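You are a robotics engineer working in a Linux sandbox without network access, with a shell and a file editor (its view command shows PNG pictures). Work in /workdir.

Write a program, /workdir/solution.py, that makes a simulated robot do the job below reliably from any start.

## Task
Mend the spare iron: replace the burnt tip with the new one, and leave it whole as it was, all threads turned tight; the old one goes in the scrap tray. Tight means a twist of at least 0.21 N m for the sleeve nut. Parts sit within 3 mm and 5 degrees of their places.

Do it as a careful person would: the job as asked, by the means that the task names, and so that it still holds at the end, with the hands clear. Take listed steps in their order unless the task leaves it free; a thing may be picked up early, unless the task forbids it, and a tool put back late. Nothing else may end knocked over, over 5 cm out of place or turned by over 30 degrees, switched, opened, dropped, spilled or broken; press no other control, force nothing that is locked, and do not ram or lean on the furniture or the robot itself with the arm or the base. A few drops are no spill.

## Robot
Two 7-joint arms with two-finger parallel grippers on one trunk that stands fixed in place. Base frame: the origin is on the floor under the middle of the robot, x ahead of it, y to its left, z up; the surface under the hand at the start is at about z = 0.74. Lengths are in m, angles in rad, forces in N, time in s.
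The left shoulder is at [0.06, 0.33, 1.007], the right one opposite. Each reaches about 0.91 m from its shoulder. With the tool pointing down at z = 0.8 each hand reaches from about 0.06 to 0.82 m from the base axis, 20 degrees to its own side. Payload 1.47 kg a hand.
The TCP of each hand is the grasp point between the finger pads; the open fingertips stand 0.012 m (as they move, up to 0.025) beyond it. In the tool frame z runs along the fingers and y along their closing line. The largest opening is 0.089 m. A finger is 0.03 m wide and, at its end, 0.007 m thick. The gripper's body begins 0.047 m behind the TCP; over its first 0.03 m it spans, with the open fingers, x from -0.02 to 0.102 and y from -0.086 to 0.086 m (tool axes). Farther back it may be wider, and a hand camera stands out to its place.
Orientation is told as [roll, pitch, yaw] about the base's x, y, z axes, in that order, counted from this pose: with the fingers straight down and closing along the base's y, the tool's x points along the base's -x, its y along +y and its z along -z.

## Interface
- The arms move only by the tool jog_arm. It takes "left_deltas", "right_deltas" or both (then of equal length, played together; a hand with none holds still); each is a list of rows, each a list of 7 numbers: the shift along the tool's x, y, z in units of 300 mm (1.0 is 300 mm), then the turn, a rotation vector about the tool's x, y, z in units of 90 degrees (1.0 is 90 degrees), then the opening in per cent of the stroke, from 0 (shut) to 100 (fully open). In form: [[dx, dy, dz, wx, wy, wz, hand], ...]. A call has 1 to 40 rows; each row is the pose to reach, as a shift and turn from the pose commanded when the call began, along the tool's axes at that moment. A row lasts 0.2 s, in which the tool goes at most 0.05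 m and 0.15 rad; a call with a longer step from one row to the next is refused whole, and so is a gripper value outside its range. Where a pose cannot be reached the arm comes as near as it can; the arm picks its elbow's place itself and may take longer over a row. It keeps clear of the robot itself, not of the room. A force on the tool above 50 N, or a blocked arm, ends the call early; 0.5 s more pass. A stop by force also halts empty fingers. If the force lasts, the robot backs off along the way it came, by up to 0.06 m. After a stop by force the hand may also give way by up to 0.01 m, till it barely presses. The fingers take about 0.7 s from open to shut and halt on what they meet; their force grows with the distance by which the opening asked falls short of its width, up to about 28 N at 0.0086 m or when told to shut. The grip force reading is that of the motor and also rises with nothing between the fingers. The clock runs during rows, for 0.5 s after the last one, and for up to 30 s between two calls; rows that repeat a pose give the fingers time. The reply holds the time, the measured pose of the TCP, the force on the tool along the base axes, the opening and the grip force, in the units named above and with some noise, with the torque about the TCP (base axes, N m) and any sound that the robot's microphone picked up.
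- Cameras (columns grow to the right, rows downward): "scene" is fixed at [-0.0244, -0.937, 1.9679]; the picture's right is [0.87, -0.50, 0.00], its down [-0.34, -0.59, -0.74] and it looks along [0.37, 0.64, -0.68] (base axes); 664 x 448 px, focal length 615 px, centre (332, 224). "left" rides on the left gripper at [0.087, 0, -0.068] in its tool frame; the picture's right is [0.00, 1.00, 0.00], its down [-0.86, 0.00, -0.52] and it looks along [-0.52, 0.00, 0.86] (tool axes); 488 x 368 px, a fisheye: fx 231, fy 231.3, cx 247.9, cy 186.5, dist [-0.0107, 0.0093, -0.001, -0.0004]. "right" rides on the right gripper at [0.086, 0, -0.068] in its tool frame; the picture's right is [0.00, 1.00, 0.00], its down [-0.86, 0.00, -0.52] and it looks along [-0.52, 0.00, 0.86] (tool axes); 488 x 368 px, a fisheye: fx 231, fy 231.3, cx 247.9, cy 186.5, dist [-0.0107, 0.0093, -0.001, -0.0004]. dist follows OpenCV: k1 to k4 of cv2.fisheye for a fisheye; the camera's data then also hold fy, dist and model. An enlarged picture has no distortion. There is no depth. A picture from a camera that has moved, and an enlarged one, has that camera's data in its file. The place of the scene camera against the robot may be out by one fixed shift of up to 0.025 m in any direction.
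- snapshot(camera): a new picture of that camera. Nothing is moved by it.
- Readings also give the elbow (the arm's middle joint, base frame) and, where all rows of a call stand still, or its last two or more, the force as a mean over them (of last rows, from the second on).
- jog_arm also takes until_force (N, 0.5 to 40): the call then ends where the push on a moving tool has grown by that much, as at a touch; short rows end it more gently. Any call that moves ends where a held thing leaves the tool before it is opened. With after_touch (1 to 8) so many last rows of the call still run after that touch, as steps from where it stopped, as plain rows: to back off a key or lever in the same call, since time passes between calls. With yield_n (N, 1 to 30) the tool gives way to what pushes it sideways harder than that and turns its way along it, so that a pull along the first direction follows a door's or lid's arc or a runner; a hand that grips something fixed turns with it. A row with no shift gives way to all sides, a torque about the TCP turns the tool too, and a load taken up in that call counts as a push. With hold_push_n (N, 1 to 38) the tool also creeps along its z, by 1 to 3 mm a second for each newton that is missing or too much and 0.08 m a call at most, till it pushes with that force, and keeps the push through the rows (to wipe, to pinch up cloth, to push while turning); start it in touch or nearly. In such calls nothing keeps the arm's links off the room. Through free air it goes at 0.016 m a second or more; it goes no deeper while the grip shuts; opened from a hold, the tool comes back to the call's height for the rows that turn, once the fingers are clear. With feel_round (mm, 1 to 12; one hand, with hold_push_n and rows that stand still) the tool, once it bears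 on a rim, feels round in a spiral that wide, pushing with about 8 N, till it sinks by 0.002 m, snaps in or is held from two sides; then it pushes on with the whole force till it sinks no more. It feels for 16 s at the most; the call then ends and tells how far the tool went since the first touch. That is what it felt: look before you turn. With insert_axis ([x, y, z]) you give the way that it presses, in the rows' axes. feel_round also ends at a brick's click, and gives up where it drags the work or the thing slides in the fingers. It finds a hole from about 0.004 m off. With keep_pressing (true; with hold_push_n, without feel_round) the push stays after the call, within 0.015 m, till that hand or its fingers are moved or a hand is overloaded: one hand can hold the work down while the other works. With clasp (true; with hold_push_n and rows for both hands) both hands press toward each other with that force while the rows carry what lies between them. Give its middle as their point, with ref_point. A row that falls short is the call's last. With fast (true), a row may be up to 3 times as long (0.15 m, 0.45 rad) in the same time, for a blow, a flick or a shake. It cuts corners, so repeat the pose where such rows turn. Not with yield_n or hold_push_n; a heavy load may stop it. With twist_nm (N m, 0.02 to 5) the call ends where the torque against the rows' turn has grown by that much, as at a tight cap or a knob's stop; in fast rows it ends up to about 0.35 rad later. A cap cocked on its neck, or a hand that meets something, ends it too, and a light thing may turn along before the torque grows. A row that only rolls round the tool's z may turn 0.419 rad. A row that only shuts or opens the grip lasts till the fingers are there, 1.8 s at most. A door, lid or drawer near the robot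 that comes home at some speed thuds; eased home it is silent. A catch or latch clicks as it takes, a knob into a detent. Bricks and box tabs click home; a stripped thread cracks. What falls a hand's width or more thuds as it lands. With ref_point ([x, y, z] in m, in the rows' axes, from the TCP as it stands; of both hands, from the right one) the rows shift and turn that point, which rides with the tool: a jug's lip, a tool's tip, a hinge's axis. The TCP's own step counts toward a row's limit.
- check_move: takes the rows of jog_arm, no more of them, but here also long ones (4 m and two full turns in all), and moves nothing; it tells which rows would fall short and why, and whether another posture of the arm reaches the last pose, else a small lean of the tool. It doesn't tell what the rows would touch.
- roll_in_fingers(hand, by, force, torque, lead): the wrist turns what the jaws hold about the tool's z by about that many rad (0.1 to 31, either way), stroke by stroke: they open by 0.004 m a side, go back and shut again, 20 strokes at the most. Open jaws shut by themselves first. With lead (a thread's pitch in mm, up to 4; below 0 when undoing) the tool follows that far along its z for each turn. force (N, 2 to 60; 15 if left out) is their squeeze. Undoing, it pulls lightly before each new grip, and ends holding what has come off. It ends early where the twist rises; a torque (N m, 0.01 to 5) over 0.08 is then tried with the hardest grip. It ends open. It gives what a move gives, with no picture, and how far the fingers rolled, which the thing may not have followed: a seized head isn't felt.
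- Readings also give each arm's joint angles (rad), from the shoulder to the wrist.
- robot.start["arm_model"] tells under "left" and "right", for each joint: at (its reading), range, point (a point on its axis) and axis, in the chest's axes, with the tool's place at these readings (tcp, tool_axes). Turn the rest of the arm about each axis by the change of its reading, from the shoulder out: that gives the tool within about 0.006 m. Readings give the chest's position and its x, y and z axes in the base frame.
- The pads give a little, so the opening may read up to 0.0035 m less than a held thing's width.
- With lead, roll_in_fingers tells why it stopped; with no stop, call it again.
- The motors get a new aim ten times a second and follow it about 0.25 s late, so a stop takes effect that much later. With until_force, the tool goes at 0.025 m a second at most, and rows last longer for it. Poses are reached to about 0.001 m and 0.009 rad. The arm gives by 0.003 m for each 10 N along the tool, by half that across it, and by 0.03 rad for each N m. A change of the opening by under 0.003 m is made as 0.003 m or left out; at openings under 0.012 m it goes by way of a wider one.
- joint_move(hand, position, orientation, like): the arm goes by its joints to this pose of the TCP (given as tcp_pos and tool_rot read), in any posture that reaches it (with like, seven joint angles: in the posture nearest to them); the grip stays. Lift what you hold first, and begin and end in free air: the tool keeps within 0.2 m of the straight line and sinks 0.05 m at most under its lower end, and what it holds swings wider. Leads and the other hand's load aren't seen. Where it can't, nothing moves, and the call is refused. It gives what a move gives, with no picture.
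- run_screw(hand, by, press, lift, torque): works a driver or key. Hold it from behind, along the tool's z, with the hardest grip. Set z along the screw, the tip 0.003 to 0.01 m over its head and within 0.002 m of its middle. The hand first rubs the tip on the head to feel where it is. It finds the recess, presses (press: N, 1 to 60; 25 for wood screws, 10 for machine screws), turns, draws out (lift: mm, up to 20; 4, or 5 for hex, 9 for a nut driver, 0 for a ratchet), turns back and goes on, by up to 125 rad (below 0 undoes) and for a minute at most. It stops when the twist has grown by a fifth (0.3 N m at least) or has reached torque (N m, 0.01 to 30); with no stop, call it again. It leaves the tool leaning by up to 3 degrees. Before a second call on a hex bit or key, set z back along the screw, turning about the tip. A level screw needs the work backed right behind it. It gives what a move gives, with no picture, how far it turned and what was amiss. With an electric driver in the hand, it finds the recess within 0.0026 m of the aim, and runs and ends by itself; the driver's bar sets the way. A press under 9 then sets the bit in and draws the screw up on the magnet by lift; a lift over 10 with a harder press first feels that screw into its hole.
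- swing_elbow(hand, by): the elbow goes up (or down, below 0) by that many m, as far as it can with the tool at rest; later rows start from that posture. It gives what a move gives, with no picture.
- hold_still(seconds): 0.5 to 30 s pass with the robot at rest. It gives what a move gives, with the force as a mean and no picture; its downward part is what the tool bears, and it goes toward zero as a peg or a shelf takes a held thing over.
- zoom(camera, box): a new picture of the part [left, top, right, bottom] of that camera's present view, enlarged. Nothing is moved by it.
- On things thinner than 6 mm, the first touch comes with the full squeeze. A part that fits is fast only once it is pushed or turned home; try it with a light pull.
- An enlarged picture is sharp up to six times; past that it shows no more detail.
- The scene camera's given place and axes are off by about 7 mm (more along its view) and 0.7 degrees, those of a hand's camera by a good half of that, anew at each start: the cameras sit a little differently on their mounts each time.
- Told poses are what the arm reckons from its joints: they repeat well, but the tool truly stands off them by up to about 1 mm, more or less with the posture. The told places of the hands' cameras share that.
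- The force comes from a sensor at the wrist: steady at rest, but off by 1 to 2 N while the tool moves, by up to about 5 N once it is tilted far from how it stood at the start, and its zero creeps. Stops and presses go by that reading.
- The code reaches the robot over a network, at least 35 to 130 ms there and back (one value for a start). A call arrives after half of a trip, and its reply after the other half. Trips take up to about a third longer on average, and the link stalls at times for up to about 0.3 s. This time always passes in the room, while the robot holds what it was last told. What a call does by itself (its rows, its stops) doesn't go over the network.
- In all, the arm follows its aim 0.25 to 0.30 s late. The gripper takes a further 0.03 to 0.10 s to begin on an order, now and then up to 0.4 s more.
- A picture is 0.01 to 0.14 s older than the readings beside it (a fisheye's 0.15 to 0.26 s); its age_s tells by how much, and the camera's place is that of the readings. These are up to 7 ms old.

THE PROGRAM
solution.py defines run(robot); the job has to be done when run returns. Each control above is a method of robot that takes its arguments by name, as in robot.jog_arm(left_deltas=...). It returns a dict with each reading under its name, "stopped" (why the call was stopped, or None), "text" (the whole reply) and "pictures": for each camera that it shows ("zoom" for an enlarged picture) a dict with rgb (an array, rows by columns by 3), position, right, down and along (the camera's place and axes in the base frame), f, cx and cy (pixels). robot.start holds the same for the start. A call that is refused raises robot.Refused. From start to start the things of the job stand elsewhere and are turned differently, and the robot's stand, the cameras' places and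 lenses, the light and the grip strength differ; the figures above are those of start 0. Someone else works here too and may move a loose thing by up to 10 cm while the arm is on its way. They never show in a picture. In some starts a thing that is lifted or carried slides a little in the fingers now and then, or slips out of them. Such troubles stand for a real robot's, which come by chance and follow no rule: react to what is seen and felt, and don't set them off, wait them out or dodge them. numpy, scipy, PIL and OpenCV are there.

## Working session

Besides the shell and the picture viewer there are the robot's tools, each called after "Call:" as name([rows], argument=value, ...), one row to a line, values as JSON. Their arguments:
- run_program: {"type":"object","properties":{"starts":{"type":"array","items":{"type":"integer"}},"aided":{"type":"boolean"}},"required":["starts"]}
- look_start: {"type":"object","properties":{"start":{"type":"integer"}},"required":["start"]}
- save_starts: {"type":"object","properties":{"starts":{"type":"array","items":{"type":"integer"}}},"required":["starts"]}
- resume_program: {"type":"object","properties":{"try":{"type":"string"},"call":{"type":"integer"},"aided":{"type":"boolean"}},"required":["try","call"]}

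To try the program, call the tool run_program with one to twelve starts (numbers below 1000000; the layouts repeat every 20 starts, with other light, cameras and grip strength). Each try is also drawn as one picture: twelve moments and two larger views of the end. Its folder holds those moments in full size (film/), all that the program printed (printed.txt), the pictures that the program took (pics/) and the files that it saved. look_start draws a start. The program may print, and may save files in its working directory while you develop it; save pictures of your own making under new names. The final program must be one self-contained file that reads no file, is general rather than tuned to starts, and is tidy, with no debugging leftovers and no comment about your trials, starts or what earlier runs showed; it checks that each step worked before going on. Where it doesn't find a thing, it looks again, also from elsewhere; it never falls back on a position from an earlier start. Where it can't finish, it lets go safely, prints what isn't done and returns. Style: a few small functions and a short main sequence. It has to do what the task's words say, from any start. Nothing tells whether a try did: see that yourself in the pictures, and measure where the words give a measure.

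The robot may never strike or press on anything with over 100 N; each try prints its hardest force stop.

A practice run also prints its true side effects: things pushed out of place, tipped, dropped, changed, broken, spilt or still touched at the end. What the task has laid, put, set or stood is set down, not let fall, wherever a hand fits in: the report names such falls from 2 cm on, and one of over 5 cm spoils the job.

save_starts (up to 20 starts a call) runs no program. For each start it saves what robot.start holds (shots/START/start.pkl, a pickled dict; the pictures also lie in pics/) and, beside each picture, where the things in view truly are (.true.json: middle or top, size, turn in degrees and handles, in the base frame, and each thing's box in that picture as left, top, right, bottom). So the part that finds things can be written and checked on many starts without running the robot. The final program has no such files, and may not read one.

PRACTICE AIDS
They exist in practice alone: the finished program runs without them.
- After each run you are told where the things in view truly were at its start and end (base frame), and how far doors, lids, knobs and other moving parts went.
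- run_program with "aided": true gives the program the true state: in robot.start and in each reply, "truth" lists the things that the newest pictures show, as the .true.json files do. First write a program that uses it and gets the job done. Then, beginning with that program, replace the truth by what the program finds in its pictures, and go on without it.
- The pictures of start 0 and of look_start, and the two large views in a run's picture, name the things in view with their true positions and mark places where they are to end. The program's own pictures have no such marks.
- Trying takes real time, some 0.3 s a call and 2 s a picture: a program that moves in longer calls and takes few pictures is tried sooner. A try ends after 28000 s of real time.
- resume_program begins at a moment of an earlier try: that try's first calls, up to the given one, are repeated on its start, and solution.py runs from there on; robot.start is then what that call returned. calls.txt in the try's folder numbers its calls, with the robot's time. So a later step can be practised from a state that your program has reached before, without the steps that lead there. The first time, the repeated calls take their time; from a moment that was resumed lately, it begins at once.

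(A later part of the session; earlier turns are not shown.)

```bash
cd /workdir && ls && ls dev && wc -l dev/core.py && cat dev/core.py
```

```text
__pycache__
build.sh
cal.pkl
dev
grid.py
m_left.png
m_right.png
mont.py
pics
runs
shots
solution.py
start0
t1.py
t2.py
t3.py
t4.py
t5.py
t6.py
t7.py
t8.py
tru.py
v.png
v2.png
base.py
core.py
core_v1.py
hooks.py
vis.py
850 dev/core.py
"""Mend the spare iron: nut and sleeve off, burnt tip into the tray, new tip on, sleeve and nut back."""
from collections import namedtuple

import cv2
import numpy as np
from scipy import ndimage
from scipy.optimize import least_squares
from scipy.spatial.transform import Rotation

UP = np.array([0.0, 0.0, 1.0])
TABLE, TRAY_FLOOR, PLATE, TRAY_RIM, BLOCK = 0.74, 0.744, 0.752, 0.766, 0.775
SEAT, THREAD_END, THREAD_START = 0.83, 0.8214, 0.8275
TRAVEL, OVERVIEW, SHOULDER = 0.955, 1.06, np.array([0.06, -0.33])
FINGER, PINCH = 0.0245, 0.014
PITCH, STROKE, TORQUE = 0.001, 4.5, 0.3
LOW_TILT, HIGH_TILT = -np.pi / 6, np.pi / 3
CELL = 0.002

# A profile is (height, radius) in mm. width is what the jaws read, grip the height at which they pinch,
# seat the height of the foot on the iron, sag the slope of the axis when the part lies on its side.
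Part = namedtuple("Part", "name profile width length grip seat sag")
NUT = Part("sleeve nut", ((3, 10.3), (0, 10.3), (0, 14.85), (13.75, 14.85), (14.8, 13.95), (14.8, 7.7), (11, 7.7)),
           0.0299, 0.0148, 0.014, THREAD_START, 0.0)
SLEEVE = Part("sleeve", ((0, 0), (0, 9.55), (2.15, 9.55), (2.15, 7.3), (39.25, 7.3), (41, 6.15), (41, 4.45)),
              0.0145, 0.041, 0.024, SEAT, -0.06)
NEW_TIP = Part("new tip", ((0, 0), (0, 5.4), (36.85, 5.4), (37.8, 4.7), (42.6, 4.7), (62, 0.7), (62, 0)),
               0.0107, 0.062, 0.027, SEAT, 0.0)
OLD_TIP = NEW_TIP._replace(name="burnt tip")
IRON = ((-8.65, 0), (-8.65, 14.85), (5.1, 14.85), (6.15, 13.95), (6.15, 7.3), (39.25, 7.3), (41, 6.15),
        (41, 4.6), (42.6, 4.7), (62, 0.7), (62, 0))

# A pose of the hand, with the width of what it pinches there.
Grip = namedtuple("Grip", "tcp yaw tilt width")
# Linkage, body, camera and wrist as boxes in the tool frame.
HAND_BOXES = [[[-0.02, -0.065, -0.047], [0.02, 0.065, -0.005]], [[-0.04, -0.086, -0.2], [0.045, 0.086, -0.047]],
              [[0.04, -0.045, -0.11], [0.105, 0.045, -0.047]], [[-0.12, -0.07, -0.3], [0.045, 0.07, -0.2]]]


class Trouble(Exception):
    """A step did not work."""


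def unit(v):
    return v / np.maximum(np.linalg.norm(v, axis=-1, keepdims=True), 1e-12)


def span(half, step):
    return np.arange(-round(half / step), round(half / step) + 1) * step


def grid(*axes):
    return np.stack(np.meshgrid(*axes, indexing="ij"), -1).reshape(-1, len(axes))


def at(point, z):
    return np.array([point[0], point[1], z])


def sheet(centre, z):
    """A level square of points, laid out like a picture."""
    side = span(0.36, CELL)
    return at(centre, z) + grid(side, side, [0]).reshape(len(side), len(side), 3)


def attitude(yaw, tilt=0.0):
    """Tool axes as columns; a positive tilt raises the camera's side."""
    return Rotation.from_euler("yz", [tilt, yaw]).as_matrix() @ np.diag([-1.0, 1.0, -1.0])


def yaw_range(point):
    """The yaws that the right wrist can take over a point."""
    bearing = np.arctan2(*(point[:2] - SHOULDER)[::-1])
    return bearing - 5.85, bearing - 0.45


class View:
    """A hand camera's picture; fix is the shift and turn by which the camera sits off its told place."""

    def __init__(self, picture, fix):
        self.picture, self.fix = picture, fix
        self.told = np.array([picture["right"], picture["down"], picture["along"]], float)
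        self.fisheye = picture.get("model") == "fisheye"
        smooth = cv2.GaussianBlur(picture["rgb"].astype(np.float32), (0, 0), 0.8 if self.fisheye else 1.2)
        self.light = np.log(smooth + 12)
        self.hue = self.light - self.light.mean(2, keepdims=True)
        across, down = (cv2.Sobel(self.light, cv2.CV_32F, *d, scale=1 / 8) for d in ((1, 0), (0, 1)))
        field = ((across + 1j * down) ** 2).mean(2)
        field /= cv2.dilate(np.abs(field), np.ones((3, 3))) + 0.02 ** 2
        self.edges = np.dstack([field.real, field.imag]).astype(np.float32)

    @property
    def axes(self):
        return Rotation.from_rotvec(self.fix[3:]).as_matrix() @ self.told

    @property
    def eye(self):
        return self.picture["position"] + self.fix[:3] @ self.told

    def project(self, points):
        """Pixels as complex numbers."""
        q, lens = (points - self.eye) @ self.axes.T, self.picture
        if self.fisheye:
            radius = np.hypot(q[..., 0], q[..., 1]) + 1e-9
            angle = np.arctan2(radius, q[..., 2])
            scale = angle * np.polyval([*lens["dist"][::-1], 1], angle ** 2) / radius
        else:
            scale = 1 / np.maximum(q[..., 2], 1e-3)
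        return (lens["cx"] + lens["f"] * scale * q[..., 0]
                + 1j * (lens["cy"] + lens.get("fy", lens["f"]) * scale * q[..., 1]))

    def sample(self, image, points):
        pixels = self.project(points).astype(np.complex64) - (0.5 + 0.5j)
        return cv2.remap(image, pixels.real.copy(), pixels.imag.copy(), cv2.INTER_LINEAR)

    def match(self, profile, foot, shifts, axis=UP):
        """Where among the shifts the picture's edges follow a turned part's outline best, and how well."""
        points, tangents = outline(profile, foot, axis, self.eye)
        turn = -np.exp(2j * np.angle(self.project(points + 1e-4 * tangents) - self.project(points)))
        normals = np.c_[turn.real, turn.imag].astype(np.float32) / len(turn)
        scores = np.concatenate([np.tensordot(self.sample(self.edges, points + some[:, None]), normals)
                                 for some in np.array_split(shifts, len(shifts) // 2000 + 1)])
        return foot + shifts[scores.argmax()], scores.max()

    def find(self, profile, foot, half, axis=UP):
        for reach, step in ((half, 0.0007), (0.001, 0.0002)):
            foot, score = self.match(profile, foot, grid(span(reach, step), span(reach, step), [0]), axis)
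        return foot, score


def outline(profile, foot, axis, eye, gap=0.0015):
    """Points and tangents of the silhouette and the rims of a turned part, as seen from the eye."""
    corners = np.array(profile) / 1000
    walls = np.diff(corners, axis=0)
    eye_height = (eye - foot) @ axis
    toward = eye - foot - eye_height * axis
    distance = np.linalg.norm(toward) + 1e-9
    frame = np.array([toward / distance, np.cross(axis, toward / distance), axis])
    points, tangents = [], []
    for i, (rise, flare) in enumerate(walls):
        count = round(rise / gap)
        for height, radius in corners[i] + np.outer((np.arange(count) + 0.5) / max(count, 1), walls[i]):
            cos = (radius + flare / rise * (eye_height - height)) / distance
            for sin in np.array([-1, 1]) * np.sqrt(1 - cos * cos) if abs(cos) < 1 else ():
                points.append([radius * cos, radius * sin, height])
                tangents.append([flare * cos, flare * sin, rise])
        height, radius = corners[i]
        convex = walls[i - 1, 1] * rise > walls[i - 1, 0] * flare
        for angle in np.linspace(0, 2 * np.pi, int(2 * np.pi * radius / gap) if i else 0, endpoint=False):
            facing = walls[i - 1:i + 1] @ [distance * np.cos(angle) - radius, height - eye_height] > 0
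            if facing.any() if convex else facing.all():
                points.append([radius * np.cos(angle), radius * np.sin(angle), height])
                tangents.append([-np.sin(angle), np.cos(angle), 0])
    points = np.array(points)
    rays = points + np.linspace(0.001, 0.06, 30)[:, None, None] * unit([distance, 0, eye_height] - points)
    solid = np.interp(rays[..., 2], *corners[1:corners[:, 0].argmax() + 1].T, 0, 0)
    seen = (np.hypot(rays[..., 0], rays[..., 1]) > solid - 0.0005).all(0)
    return foot + points[seen] @ frame, unit(np.array(tangents))[seen] @ frame


class Hand:
    """The right hand. pos and rot reckon the commanded pose, which the readings only scatter around."""

    def __init__(self, robot):
        self.robot, self.reply = robot, robot.start
        self.pos, self.rot = self.measured()
        self.yaw, self.tilt = self.reply["right_tool_rot"][2], 0.0
        self.opening, self.doubt = self.reply["right_gripper_width"], 1.0
        self.fix, self.lens = np.zeros(6), robot.start["pictures"]["right"]
        self.mount = (self.lens["position"] - self.pos) @ self.rot
        self.mount_axes = View(self.lens, self.fix).told @ self.rot
        self.held, self.hold, self.width = None, None, 0.0

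    def measured(self):
        rot = Rotation.from_euler("xyz", self.reply["right_tool_rot"]).as_matrix() @ attitude(0)
        return np.array(self.reply["right_tcp_pos"]), rot

    def resync(self):
        """Take the readings for the commanded pose, after a call that chose its own end."""
        (self.pos, self.rot), self.doubt = self.measured(), 4.0
        wrist = self.reply["right_joint angles"][6]
        rough = np.mean(yaw_range(self.pos)) - wrist
        self.yaw = rough + (self.reply["right_tool_rot"][2] - rough + np.pi) % (2 * np.pi) - np.pi

    def jog(self, steps, **options):
        """Play rows of (shift, turn) in the tool's axes; tells whether the call was stopped."""
        percent = float(np.clip(self.opening / 0.089 * 100, 0, 100))
        rows = [[*map(float, shift / 0.3), *map(float, turn / (np.pi / 2)), percent] for shift, turn in steps]
        self.reply = self.robot.jog_arm(right_deltas=rows, **options)
        pos, rot = self.measured()
        stopped = bool(self.reply["stopped"])
        if stopped or "hold_push_n" in options:
            self.resync()
        else:
            self.pos = self.pos + self.rot @ steps[-1][0]
            self.rot = self.rot @ Rotation.from_rotvec(steps[-1][1]).as_matrix()
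            if pos[2] > 0.9 or self.opening > self.reply["right_gripper_width"] - 0.001:
                gain = self.doubt / (self.doubt + 1)
                self.pos += gain * (pos - self.pos)
                self.rot = Rotation.from_matrix([self.rot, rot]).mean([1 - gain, gain]).as_matrix()
                self.doubt = gain + 0.03
        if self.held and self.reply["right_gripper_width"] < self.width / 2:
            lost, self.held = self.held, None
            raise Trouble(f"the {lost.name} slipped out of the fingers")
        return stopped

    def move(self, pos, yaw=None, tilt=None, step=0.04, rest=0, **options):
        """Go straight to a pose, in rows of the given length, and rest there for some rows."""
        if yaw is not None and abs(yaw - self.yaw) > 1.0:
            if self.tilt:
                self.move(self.pos, tilt=0.0)
            self.roll(self.yaw - yaw)
        self.yaw, self.tilt = self.yaw if yaw is None else yaw, self.tilt if tilt is None else tilt
        shift = (pos - self.pos) @ self.rot
        turn = Rotation.from_matrix(self.rot.T @ attitude(self.yaw, self.tilt)).as_rotvec()
        count = int(np.clip(max(np.linalg.norm(shift) / step, np.linalg.norm(turn) / 0.13) + 1, 1, 40 - rest))
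        shares = np.minimum(np.arange(1, count + rest + 1) / count, 1)
        return self.jog([(share * shift, share * turn) for share in shares], **options)

    def roll(self, angle, sink=0.0, **options):
        """Turn about the tool's z; a positive angle tightens."""
        count = int(abs(angle) / 0.41) + 1
        self.yaw -= angle
        return self.jog([(UP * sink * k / count, UP * angle * k / count) for k in range(1, count + 1)], **options)

    def travel(self, pos, yaw=None, tilt=0.0):
        """Go up, across and down again, above everything that stands on the bench."""
        if self.pos[2] < TRAVEL - 0.01:
            self.move(at(self.pos, TRAVEL))
        yaw = np.clip(self.yaw if yaw is None else yaw, *yaw_range(pos))
        if self.move(at(pos, max(pos[2], TRAVEL)), yaw, tilt, rest=2):
            raise Trouble("the arm was stopped on its way")
        if pos[2] < TRAVEL and self.move(pos, rest=2, step=0.03):
            raise Trouble("the arm was stopped on its way down")

    def feel(self, z, force=4.0, step=0.0025):
        """Go up or down gently; tells whether something was in the way."""
        return self.move(at(self.pos, z), step=step, until_force=force)

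    def touch_down(self, z):
        """Come down till something bears, at about the given height; tells how far above it that was."""
        if self.feel(z + 0.012, step=0.005) or self.feel(z - 0.008, 3.0, 0.0015):
            return self.pos[2] - z
        raise Trouble("the hand met nothing to bear on")

    def grip(self, opening):
        self.opening = opening
        self.jog([(np.zeros(3), np.zeros(3))] * 2)
        return self.reply["right_gripper_width"]

    def release(self):
        self.held = None
        self.grip(self.width + 0.014)
        self.feel(self.pos[2] + 0.05, 6.0, 0.005)

    def reaches(self, grip):
        shift = (grip.tcp - self.pos) @ self.rot / 0.3
        rolled = UP * (self.yaw - grip.yaw) / (np.pi / 2)
        turn = Rotation.from_matrix(self.rot.T @ attitude(grip.yaw, grip.tilt)).as_rotvec() / (np.pi / 2)
        rows = [[0, 0, 0, *map(float, rolled), 50], [*map(float, shift), *map(float, turn), 50]]
        return "fall short" not in self.robot.check_move(right_deltas=rows)["text"]

    def glance(self):
        return View(self.robot.snapshot(camera="right")["pictures"]["right"], self.fix)

    def zoom(self, point, half):
        """An enlarged picture of what lies within half of the point."""
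        pos, rot = self.measured()
        eye, axes = pos + rot @ self.mount, self.mount_axes @ rot.T
        aim = View({**self.lens, "position": eye, **dict(zip(("right", "down", "along"), axes))}, self.fix)
        middle, reach = aim.project(point), max(41, self.lens["f"] * half / np.linalg.norm(point - eye))
        height, width = self.lens["rgb"].shape[:2]
        box = np.clip(np.array([middle.real, middle.imag] * 2) + reach * np.array([-1, -1, 1, 1]),
                      0, [width, height] * 2)
        return View(self.robot.zoom(camera="right", box=[int(v) for v in box])["pictures"]["zoom"], self.fix)


def peaks(score, cells, count, apart):
    """The places of the highest scores, some way apart."""
    score = score.copy()
    for _ in range(count):
        best = cells.reshape(-1, 3)[score.argmax()]
        score[np.linalg.norm(cells - best, axis=-1) < apart] = -np.inf
        yield best


def iron_guesses(views):
    """Places where every view shows brass at the nut's height over blue at the block's, best first."""
    middle = np.mean([view.eye for view in views], 0) + [0.1, 0, 0]
    cells, score = sheet(middle, SEAT), np.inf
    for view in views:
        red, green, blue = np.moveaxis(view.hue - np.median(view.hue, (0, 1)), 2, 0)
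        brass = cv2.blur(view.sample(np.clip(np.minimum(red, green) - blue, 0, 0.6), cells), (13, 13))
        block = cv2.blur(view.sample(np.clip(blue - red - 0.2, 0, 0.3), sheet(middle, 0.772)), (35, 35))
        score = np.minimum(score, brass * (block + 0.02))
< truncated lines 326-528 >
...t(self, view, foot, axis):
        """Whether the tip at a place is much darker than what lies round it."""
        shank = foot + np.outer(np.linspace(0.003, 0.035, 12), axis) + grid(*[span(0.002, 0.002)] * 2, [0])[:, None]
        return view.sample(view.light, shank).mean() - np.median(view.light.mean(2)) < -0.35

    def spots(self):
        """Places on the bare mat with room for the fingers, the roomiest and nearest to the iron first."""
        reach = np.linalg.norm(self.cells[..., :2] - SHOULDER, axis=-1)
        usable = self.floor & (reach < 0.67) & (reach > 0.3) & (self.room > 0.035)
        score = np.where(usable, np.minimum(self.room, 0.07) - 0.2 * self.range, -1)
        return [spot for spot in peaks(score, self.cells, 8, 0.035) if usable[self.cell(spot)]]


def risk(grip, balls):
    """How much of the hand comes too near to the obstacles."""
    finger = np.array([[-0.015, 0.002, -0.01], [0.015, 0.018, FINGER]]) + [0, grip.width / 2, 0]
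    boxes = np.array([finger, *HAND_BOXES])
    balls = balls[np.linalg.norm(balls[:, :3] - grip.tcp, axis=1) < (0.36 if grip.tilt > 0 else 0.18)]
    local = (balls[:, :3] - grip.tcp) @ attitude(grip.yaw, grip.tilt)
    local[:, 1] = np.abs(local[:, 1])
    gaps = np.linalg.norm(local[:, None] - np.clip(local[:, None], boxes[:, 0], boxes[:, 1]), axis=-1)
    nearness = np.maximum(1 - (gaps - balls[:, 3:4]) / [0.007, 0.015, 0.025, 0.02, 0.025], 0)
    return (nearness ** 2 * [3, 1, 1, 1, 1]).max(1, initial=0) @ balls[:, 4]


def yaws_over(point, count=28):
    return np.linspace(*yaw_range(point), count)


def finger_depth(tilt):
    """How far the fingers reach below the TCP."""
    return FINGER * np.cos(tilt) + 0.015 * abs(np.sin(tilt))


def headings(point, axis, quarter_turns):
    """The yaws in the wrist's range that put the camera on the axis's side, plus some quarter turns."""
    low, high = yaw_range(point)
    yaws = low + (np.arctan2(-axis[1], -axis[0]) + np.array(quarter_turns) * np.pi / 2 - low) % (2 * np.pi)
    return yaws[yaws < high + 0.2]


def turning_grips(part, foot, axis):
    """Grips from which a quarter turn brings a lying part upright, or one upside down onto its side."""
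    middle = foot + axis * part.length / 2
    z = middle[2] - depth_below(part, axis) + finger_depth(LOW_TILT)
    yaws, back = (yaws_over(foot, 10), part.width) if axis[2] < -0.9 else (headings(foot, axis, [0]), part.length)
    return [Grip(at(middle + attitude(yaw)[:, 0] * (0.027 - back / 2), z), yaw, LOW_TILT, part.width) for yaw in yaws]


def level_grips(part, foot, axis):
    """Grips with the fingers straight down, each with the cost of choosing it."""
    if axis[2] > 0.9:
        return [(Grip(foot + (part.grip + PINCH) * UP, yaw, 0.0, part.width), 0.3 * abs(yaw)) for yaw in yaws_over(foot)]
    middle = foot + axis * part.length / 2
    z = middle[2] - depth_below(part, axis) + FINGER
    if axis[2] < -0.9:
        return [(Grip(at(middle, z), yaw, 0.0, part.width), 4) for yaw in yaws_over(foot)]
    shank = foot + axis * min(part.length / 2, 0.022)
    ways = [(shank, [0, 2], part.width, 4), (middle, [1, 3], part.length, 12)]
    return [(Grip(at(centre + attitude(yaw)[:, 0] * off, z), yaw, 0.0, width), cost + 200 * abs(off))
            for centre, turns, width, cost in ways for yaw in headings(foot, axis, turns) for off in span(0.011, 0.0055)]


def choose(hand, options):
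    """The cheapest of (grip, cost, ...) that the arm reaches."""
    for option in sorted(options, key=lambda option: option[1])[:25]:
        if hand.reaches(option[0]):
            return option
    raise Trouble("the arm does not reach there")


def hover(hand, grip):
    hand.opening = grip.width + 0.018
    hand.travel(grip.tcp + 0.06 * UP, grip.yaw, grip.tilt)


def grasp(hand, part, grip, foot, axis=UP):
    """Come down round a part and shut the fingers on it; a fallen one is taken just off the ground."""
    if axis[2] > 0.9:
        blocked = hand.feel(grip.tcp[2], step=0.005)
    else:
        blocked = hand.touch_down(grip.tcp[2]) > 0.005
        hand.move(hand.pos + 0.0012 * UP)
    if blocked:
        raise Trouble(f"the fingers met something on their way to the {part.name}")
    pos, rot = hand.measured()
    hand.width = hand.grip(0)
    if not -0.003 < hand.width - grip.width < 0.005:
        hand.grip(grip.width + 0.018)
        raise Trouble(f"the fingers did not get the {part.name}")
    hand.held, hand.hold = part, ((foot + axis * part.length / 2 - pos) @ rot * [1, 0, 1], axis @ rot)


def pick(hand, bench, part, turn=0):
    """Take a loose part; the higher turn is, the sooner a fallen one is taken so that it can be turned up."""
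    if part not in bench.places or bench.places[part][1][2] < 0.9:
        bench.search(part)
    foot, axis = bench.places[part]
    balls = bench.obstacles(part)
    options = [(grip, cost * max(turn, 1)) for grip, cost in level_grips(part, foot, axis)]
    options += [(grip, 0) for grip in turning_grips(part, foot, axis) if turn and axis[2] < 0.9]
    grip, _ = choose(hand, [(grip, cost + risk(grip, balls) + 40 * sum(
        np.linalg.norm(grip.tcp - old.tcp) < 0.007 and abs(np.sin(grip.yaw - old.yaw)) < 0.3 for old in bench.failed))
        for grip, cost in options])
    hover(hand, grip)
    if axis[2] > 0.9:
        seen, score = hand.zoom(foot + 0.02 * UP, 0.045).find(part.profile, foot, 0.006)
        if score < 0.33:
            del bench.places[part]
            raise Trouble(f"the {part.name} is not where it was")
        foot, grip = seen, grip._replace(tcp=grip.tcp + seen - foot)
        hand.move(at(grip.tcp, hand.pos[2]))
    del bench.places[part]
    bench.failed.append(grip)
    grasp(hand, part, grip, foot, axis)
    bench.failed.pop()
    hand.feel(hand.pos[2] + 0.02, 12.0, 0.004)
    return axis[2] > 0.9


def placing(hand, spot, yaw, tilt):
    """The grip that sets the held part down on a spot, and its foot and axis there."""
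    offset, axis = (attitude(yaw, tilt) @ vector for vector in hand.hold)
    middle = spot + depth_below(hand.held, axis) * UP
    tcp = middle - offset
    tcp[2] = max(tcp[2], spot[2] + finger_depth(tilt))
    return Grip(tcp, yaw, tilt, hand.width), middle - axis * hand.held.length / 2, axis


def set_down(hand, bench, grip, foot, axis):
    hand.move(at(grip.tcp, hand.pos[2]))
    if hand.touch_down(grip.tcp[2]) > 0.018:
        raise Trouble(f"something is in the way where the {hand.held.name} should go")
    bench.places[hand.held] = foot, UP if axis[2] > 0.9 else axis
    hand.release()


def park(hand, bench):
    """Put the held part on the mat, turned up by a quarter turn if it was taken for that."""
    part, tilt = hand.held, HIGH_TILT if hand.tilt < 0 else 0.0
    hand.travel(at(hand.pos, TRAVEL))
    bench.look()
    if not bench.spots():
        bench.overview(-0.05)
    balls, options = bench.obstacles(), []
    for rank, spot in enumerate(bench.spots()):
        for yaw in yaws_over(spot, 19):
            grip, foot, axis = placing(hand, spot, yaw, tilt)
            later = [0] if axis[2] > 0.9 else [risk(other, balls) for other in turning_grips(part, foot, axis)]
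            cost = risk(grip, balls) + min(later, default=99) + 0.4 * rank + 0.3 * abs(yaw - hand.yaw)
            options.append((grip, cost, foot, axis))
    grip, _, foot, axis = choose(hand, options)
    hand.travel(grip.tcp + 0.06 * UP, grip.yaw, grip.tilt)
    set_down(hand, bench, grip, foot, axis)


def lay_in_tray(hand, bench):
    """Lay the held part down in the tray, after a last look from just above it."""
    for side in (0.06, -0.12, 0.12, 0.0):
        if bench.tray is None:
            bench.overview(side)
            continue
        tray, balls = bench.tray, bench.obstacles()
        ways = [placing(hand, tray, yaw, 0.0) for yaw in yaws_over(tray)]
        grip, _, foot, axis = choose(hand, [(grip, risk(grip, balls) + 0.3 * abs(grip.yaw - hand.yaw), foot, axis)
                                            for grip, foot, axis in ways])
        hand.travel(grip.tcp + 0.11 * UP, grip.yaw)
        bench.look()
        if bench.tray is not None and np.linalg.norm(bench.tray - tray) < 0.015:
            grip, foot, axis = placing(hand, bench.tray, grip.yaw, 0.0)
            hand.move(grip.tcp + 0.06 * UP)
            return set_down(hand, bench, grip, foot, axis)
    raise Trouble("the tray was not found")


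def on_iron(hand, bench, part):
    """The foot of the part if it is on the iron, at whatever height."""
    if np.linalg.norm(hand.pos - at(bench.iron, TRAVEL)) > 0.005 or hand.tilt:
        hand.travel(at(bench.iron, TRAVEL))
    view = hand.zoom(bench.iron + 0.025 * UP, 0.065)
    low = THREAD_END if part is NUT else SEAT
    shifts = grid(span(0.0008, 0.0004), span(0.0008, 0.0004), np.arange(-0.0012, 0.036, 0.0004))
    foot, score = view.match(part.profile, at(bench.iron, low), shifts)
    return at(bench.iron, foot[2]) if score > 0.33 else None


def pull_off(hand, part, foot, tilt=0.0):
    """Draw a part off the iron."""
    yaw = np.mean(yaw_range(foot)) if tilt else np.clip(hand.yaw, *yaw_range(foot))
    grip = Grip(foot + part.grip * UP - PINCH * attitude(yaw, tilt)[:, 2], yaw, tilt, part.width)
    hover(hand, grip)
    grasp(hand, part, grip, foot)
    if hand.feel(hand.pos[2] + 0.07, 12.0, 0.004):
        hand.release()
        raise Trouble(f"the {part.name} does not come off")


def nut_grip(foot, yaw):
    return Grip(foot + (NUT.grip + PINCH) * UP, yaw, 0.0, NUT.width)


def unscrew(hand, foot):
    """Undo the nut stroke by stroke till a light pull takes it along, and lift it off."""
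    yaw, rise = yaw_range(foot)[1] - STROKE, STROKE / (2 * np.pi) * PITCH
    hover(hand, nut_grip(foot, yaw))
    for _ in range(16):
        grasp(hand, NUT, nut_grip(foot, yaw), foot)
        hand.roll(-STROKE, -rise)
        foot = at(foot, min(foot[2] + rise, max(foot[2], THREAD_START)))
        if foot[2] > THREAD_START - 0.002 and not hand.feel(hand.pos[2] + 0.006, 5.0, 0.001):
            if not hand.feel(hand.pos[2] + 0.07, 12.0, 0.004):
                return
            hand.feel(nut_grip(foot, yaw).tcp[2])
        hand.held = None
        hand.grip(NUT.width + 0.009)
        hand.move(at(foot, hand.pos[2]), yaw)
    raise Trouble("the nut does not come off")


def fit(hand, bench):
    """Lower the held part over the iron, feeling round where it catches, and let go once it is down."""
    part, yaw = hand.held, np.clip(hand.yaw, *yaw_range(bench.iron))
    tcp = at(bench.iron, part.seat + part.length / 2) - attitude(yaw) @ hand.hold[0]
    hand.travel(at(tcp, TRAVEL), yaw)
    hand.move(at(tcp, TRAVEL - 0.01), rest=1)
    for tolerance in (0.003, 0.003, 0.018, 0.018):
        hand.feel(tcp[2] - 0.004)
        if hand.pos[2] < tcp[2] + tolerance:
            return hand.release()
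        hand.jog([(np.zeros(3), np.zeros(3))] * 3, hold_push_n=6, feel_round=4)
    hand.feel(TRAVEL, 12.0, 0.005)
    raise Trouble(f"the {part.name} does not go on")


def tighten(hand):
    """Turn the nut home; it is tight when the full torque is met twice running."""
    for _ in range(2):
        hand.reply = hand.robot.roll_in_fingers(hand="right", by=2.0, force=30, torque=TORQUE, lead=PITCH * 1000)
        hand.resync()
        if "rose to the torque" not in (hand.reply["stopped"] or ""):
            return False
    return True


def screw_on(hand, foot):
    """Run the nut down with a light grip, then tighten it."""
    grip = nut_grip(foot, yaw_range(foot)[1])
    hover(hand, grip)
    grasp(hand, NUT, grip, foot)
    hand.held = None
    for _ in range(15):
        hand.grip(NUT.width - 0.004)
        if hand.roll(STROKE, STROKE / (2 * np.pi) * PITCH, twist_nm=0.12) and tighten(hand):
            return hand.release()
        hand.grip(NUT.width + 0.009)
        hand.move(at(foot, max(hand.pos[2], THREAD_END + NUT.grip + PINCH)), grip.yaw)
    raise Trouble("the nut does not get tight")


def take_off(hand, bench, part):
    foot = on_iron(hand, bench, part)
    if foot is None:
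        return True
    if part is NUT:
        unscrew(hand, foot)
    else:
        pull_off(hand, part, foot)
    park(hand, bench)


def scrap(hand, bench, part):
    foot = None if part in bench.places else on_iron(hand, bench, part)
    if foot is not None:
        pull_off(hand, part, foot, HIGH_TILT)
    else:
        bench.search(part)
        foot, axis = bench.places[part]
        if ndimage.binary_erosion(bench.red, iterations=2)[bench.cell(foot + axis * part.length / 2)]:
            return True
        pick(hand, bench, part)
    lay_in_tray(hand, bench)


def put_on(hand, bench, part):
    foot = on_iron(hand, bench, part)
    if foot is not None and foot[2] < part.seat + 0.002:
        return True
    if foot is not None:
        pull_off(hand, part, foot)
    else:
        for turn in range(1, 7):
            if pick(hand, bench, part, turn):
                break
            park(hand, bench)
        else:
            raise Trouble(f"the {part.name} does not stay upright")
    fit(hand, bench)


def fasten(hand, bench, part):
    if not put_on(hand, bench, part):
        return False
    screw_on(hand, on_iron(hand, bench, part))
    foot = on_iron(hand, bench, part)
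    if foot is not None and foot[2] > THREAD_END + 0.002:
        unscrew(hand, foot)
        fit(hand, bench)
        return False
    return foot is not None


def let_go(hand, bench):
    """Get the hand empty and up, with anything it holds put down on the mat."""
    try:
        hand.feel(max(hand.pos[2], min(hand.pos[2] + 0.08, TRAVEL)), 12.0, 0.005)
        if hand.held:
            park(hand, bench)
    except Trouble as trouble:
        print(trouble)


def insist(step, hand, bench, part):
    """Repeat a step till it sees that its work is done."""
    for _ in range(9):
        try:
            if step(hand, bench, part):
                return
        except Trouble as trouble:
            print(trouble)
            let_go(hand, bench)
    raise Trouble(f"{step.__name__.replace('_', ' ')} the {part.name}, and all after that")


def park_left(robot):
    pos = np.array(robot.start["left_tcp_pos"])
    rot = Rotation.from_euler("xyz", robot.start["left_tool_rot"]).as_matrix() @ attitude(0)
    shift = (np.array([0.25, 0.45, 1.13]) - pos) @ rot
    count = int(np.linalg.norm(shift) / 0.04) + 1
    robot.jog_arm(left_deltas=[[*map(float, shift * k / count / 0.3), 0, 0, 0, 100] for k in range(1, count + 1)])


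def run(robot):
    hand = Hand(robot)
    try:
        park_left(robot)
        bench = Bench(hand, find_iron(hand))
        bench.search(NEW_TIP)
        for step, part in ((take_off, NUT), (take_off, SLEEVE), (scrap, OLD_TIP),
                           (put_on, NEW_TIP), (put_on, SLEEVE), (fasten, NUT)):
            insist(step, hand, bench, part)
        print("The iron has its new tip and is tight.")
    except Trouble as trouble:
        print("Not done:", trouble)
    hand.move(at(hand.pos, OVERVIEW))
```

```bash
cd /workdir && cat build.sh; cat dev/hooks.py; cat t8.py 2>/dev/null || cat dev/t8.py; cat mont.py 2>/dev/null || cat dev/mont.py
```

```text
(cat dev/core.py; echo "_CFG=${1:-0}"; cat dev/hooks.py) > solution.py && python -m py_compile solution.py && python -m pyflakes dev/core.py 2>/dev/null


# ---------------- development hooks ----------------
import time as _time, traceback as _tb, functools as _ft, pickle as _pk
_LOG = open('log.txt', 'w', buffering=1)
_N = [0]
_SHOW = ('new tip', 'burnt tip', 'tip sleeve', 'sleeve nut', 'tip stand', 'scrap tray')
_W = {'new tip': .0107, 'burnt tip': .0107, 'tip sleeve': .0145, 'sleeve nut': .0299}
def _log(*a): print(*a, file=_LOG)
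def _fmt(v):
    if isinstance(v, np.ndarray): return str(v.round(4).tolist()) if v.size < 10 else 'arr'
    if isinstance(v, Part): return v.name
    if isinstance(v, (float, np.floating)): return f'{v:.4g}'
    if isinstance(v, (tuple, list)): return '(' + ','.join(_fmt(x) for x in v[:4]) + ')'
    if isinstance(v, (int, str, bool, np.bool_, type(None))): return str(v)
    return '.'
class _Spy:
    def __init__(s, r): s._r = r; s.start = r.start; s.Refused = r.Refused; s.seen = {}; s.inhand = None
    def __getattr__(s, name):
        def call(**kw):
            _N[0] += 1
            r = getattr(s._r, name)(**kw)
            o = {k: v for k, v in kw.items() if not k.endswith('deltas')}
            rows = kw.get('right_deltas')
            if 'right_tcp_pos' in r:
                _log(f" #{_N[0]} {name[:4]} t{r['clock']:.0f}", f"n{len(rows)} g{rows[-1][6]:.0f}" if rows else '', o or '', 'p', *r['right_tcp_pos'], 'r', *r['right_tool_rot'], 'F', *r.get('right_mean force', r['right_contact_force']), 'T', r['right_torque'][2], 'w', r['right_gripper_width'], r['right_grasp_force'], 'q7', r['right_joint angles'][6], ('| ' + r['stopped'][:110]) if r['stopped'] else '',
                     *[l[:150] for l in r['text'].split('\n') if not l.startswith(('clock', 'left_', 'right', 'chest', 'stopped'))])
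            else:
                _log(f" #{_N[0]} {name}", o, r['text'][:90].replace('\n', ' / ') if name == 'check_move' else '')
                for p in r.get('pictures', {}).values(): _pk.dump({**p, 'truth': r.get('truth')}, open(f'p{_N[0]:03d}.pkl', 'wb'))
            for t in r.get('truth') or []:
                if t['name'] in _SHOW and 'centre' in t:
                    c = np.array(t['centre']); tag = 'TRUE'
                    if 'right_tcp_pos' not in r:
                        if s.inhand == t['name']: continue
                    elif t['name'] in _SHOW[:4] and np.linalg.norm(c - r['right_tcp_pos']) < 0.035 and r['right_grasp_force'] > 15 and abs(r['right_gripper_width'] - _W[t['name']]) < 0.003:
                        c = ((c - r['right_tcp_pos']) @ Rotation.from_euler('xyz', r['right_tool_rot']).as_matrix() @ attitude(0)).round(4); tag = 'HELD'; s.inhand = t['name']
                    elif s.inhand == t['name']: s.inhand = None
                    now = np.array([*c, t['tilt'] / 1500]); old = s.seen.get((tag, t['name']))
                    if old is None or np.abs(now - old).max() > 0.0018:
                        _log('     ', tag, t['name'], c.tolist(), 'tilt', t['tilt'], 'yaw', t['yaw']); s.seen[tag, t['name']] = now
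            return r
        return call
def _wrap(f, name):
    @_ft.wraps(f)
    def g(*a, **k):
        loud = name not in _QUIET
        if loud: _log('>>', name, *[x for x in map(_fmt, a) if x != '.'])
        try: r = f(*a, **k)
        except Trouble as e: _log('!!', name, e); raise
        if r is not None: _log('<<', name, _fmt(r), _fmt(a[0][0].fix) if name == 'calibrate' else '')
        return r
    return g
_QUIET = ('find', 'identify', 'calibrate', 'choose', 'is_burnt', 'changes', 'on_iron')
for _n in 'find_iron calibrate identify choose pick pull_off park unscrew scrap fit screw_on tighten take_off put_on fasten on_iron lay_in_tray let_go'.split():
    if _n in globals(): globals()[_n] = _wrap(globals()[_n], _n)
for _c, _ns in ((View, 'find'), (Bench, 'search changes is_burnt')):
    for _n in _ns.split():
        if hasattr(_c, _n): setattr(_c, _n, _wrap(getattr(_c, _n), _n))
_match = View.match
def _m(self, profile, foot, shifts, axis=UP):
    r = _match(self, profile, foot, shifts, axis)
    if len(shifts) > 2000 and np.ptp(shifts[:, 2]) > 0.03:
        low = shifts[shifts[:, 2] < 0.0013]
        _log('   ONIRON', len(profile), profile[1][1], _fmt(r), 'seatonly', _fmt(_match(self, profile, foot, low, axis)[1]))
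    return r
View.match = _m
_burnt = Bench.is_burnt
def _b(self, view, foot, axis):
    shank = foot + np.outer(np.linspace(0.003, 0.035, 12), axis) + grid(*[span(0.002, 0.002)] * 2, [0])[:, None]
    _log('   SHADE', view.sample(view.light, shank).mean((0, 1)).round(2), np.median(view.light.mean(2)).round(2))
    return _burnt(self, view, foot, axis)
Bench.is_burnt = _b
_DROPS = int(_CFG)
_move = Hand.move
_left = {}
def _mv(self, pos, yaw=None, tilt=None, **k):
    if _DROPS and self.held and self.pos[2] > 0.94 and np.linalg.norm((pos - self.pos)[:2]) > 0.05 and _left.get(self.held.name, 0) < 1 and _RNG.random() < 0.6:
        _left[self.held.name] = 1
        f = _RNG.uniform(0.25, 1); _move(self, self.pos + (pos - self.pos) * f * [1, 1, 0])
        part, self.held = self.held, None
        self.grip(self.width + 0.012); _log('### DROPPED', part.name); self.grip(0); self.held = part; self.grip(0)
    return _move(self, pos, yaw, tilt, **k)
Hand.move = _mv
_run = run
def run(robot):
    global _RNG; _RNG = np.random.default_rng(int(robot.start['pictures']['right']['rgb'].sum()))
    try: _run(_Spy(robot))
    except Exception: _tb.print_exc(); _log(_tb.format_exc())
import sys,pickle,glob,re,time; sys.path.insert(0,'dev')
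from core import *
def getfix(run): 
    l=[l for l in open(f'runs/{run}/log.txt') if '<< calibrate' in l][0]; a=re.findall(r'\[[^\]]*\]',l); return np.array(eval(a[0])),np.array(eval(a[1]))
def pics(run,kind):
    return [int(re.match(r' #(\d+)',l)[1]) for l in open(f'runs/{run}/log.txt') if re.match(r' #\d+ '+kind,l)]
def P(run,n): return pickle.load(open(f'runs/{run}/p{n:03d}.pkl','rb'))
class FH:
    def __init__(s,run,seq): s.iron,s.fix=getfix(run); s.run=run; s.seq=list(seq); s.pos=at(s.iron,1.); s.yaw=0; s.tilt=0; s.held=None
    def travel(s,*a): pass
    def reaches(s,g): return True
    def glance(s): return View(P(s.run,s.seq.pop(0)),s.fix)
if __name__=='__main__':
    run='012_start7'; n=pics(run,'snap'); print(n)
    h=FH(run,[n[2],n[3],n[4],n[-2]]); t=time.time(); b=Bench(h,h.iron); v=b.look(); print(b.tray,len(b.clutter),len(b.tall),b.spots()[:3],time.time()-t)
    b.places[NEW_TIP]=(np.array([.3205,-.1497,.752]),UP); balls=b.obstacles(NEW_TIP)
    t=time.time(); print(choose(h,[(g,c+risk(g,balls)) for g,c in level_grips(NEW_TIP,*b.places[NEW_TIP])]),time.time()-t)
    ax=unit(np.array([1,1.,0])); print(turning_grips(NEW_TIP,np.array([.4,-.2,.7454]),ax),len(level_grips(NEW_TIP,np.array([.4,-.2,.7454]),ax)))
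    print(b.changes(b.first_sights[0][1],b.first_sights[0][1]))
    v=View(pickle.load(open('runs/013_start5/b.pkl','rb')),getfix('012_start5')[1]); t=time.time()
    for p in (NUT,SLEEVE,NEW_TIP): print(identify(v,p,np.array([.495,.19,.747])),time.time()-t)
    print(b.is_burnt(v,np.array([.495,.19,.747]),ax))
    h.held=NEW_TIP; h.width=.0107; g=turning_grips(NEW_TIP,np.array([.4,-.2,.7454]),ax)[0]; R=attitude(g.yaw,g.tilt); h.hold=((np.array([.4,-.2,.7454])+ax*.031-g.tcp)@R,ax@R); print(placing(h,np.array([.4,-.1,.74]),-2.5,HIGH_TILT))
import sys,glob
from PIL import Image, ImageDraw
d=sys.argv[1]; fs=sys.argv[2:]
ps=[]
for f in fs: ps+=sorted(glob.glob(f'{d}/{f}.png'))
n=len(ps); c=min(n,4 if n>6 else 3); r=(n+c-1)//c
im=Image.new('RGB',(492*c,492*r))
for i,p in enumerate(ps):
    a=Image.open(p).convert('RGB')
    if a.width>500: a=a.resize((488,int(a.height*488/a.width)))
    else: a=a.rotate(180)
    ImageDraw.Draw(a).text((4,4),p.split('/')[-1],fill=(255,255,0))
    im.paste(a,(492*(i%c),492*(i//c)))
im.save('/workdir/v.png')
```

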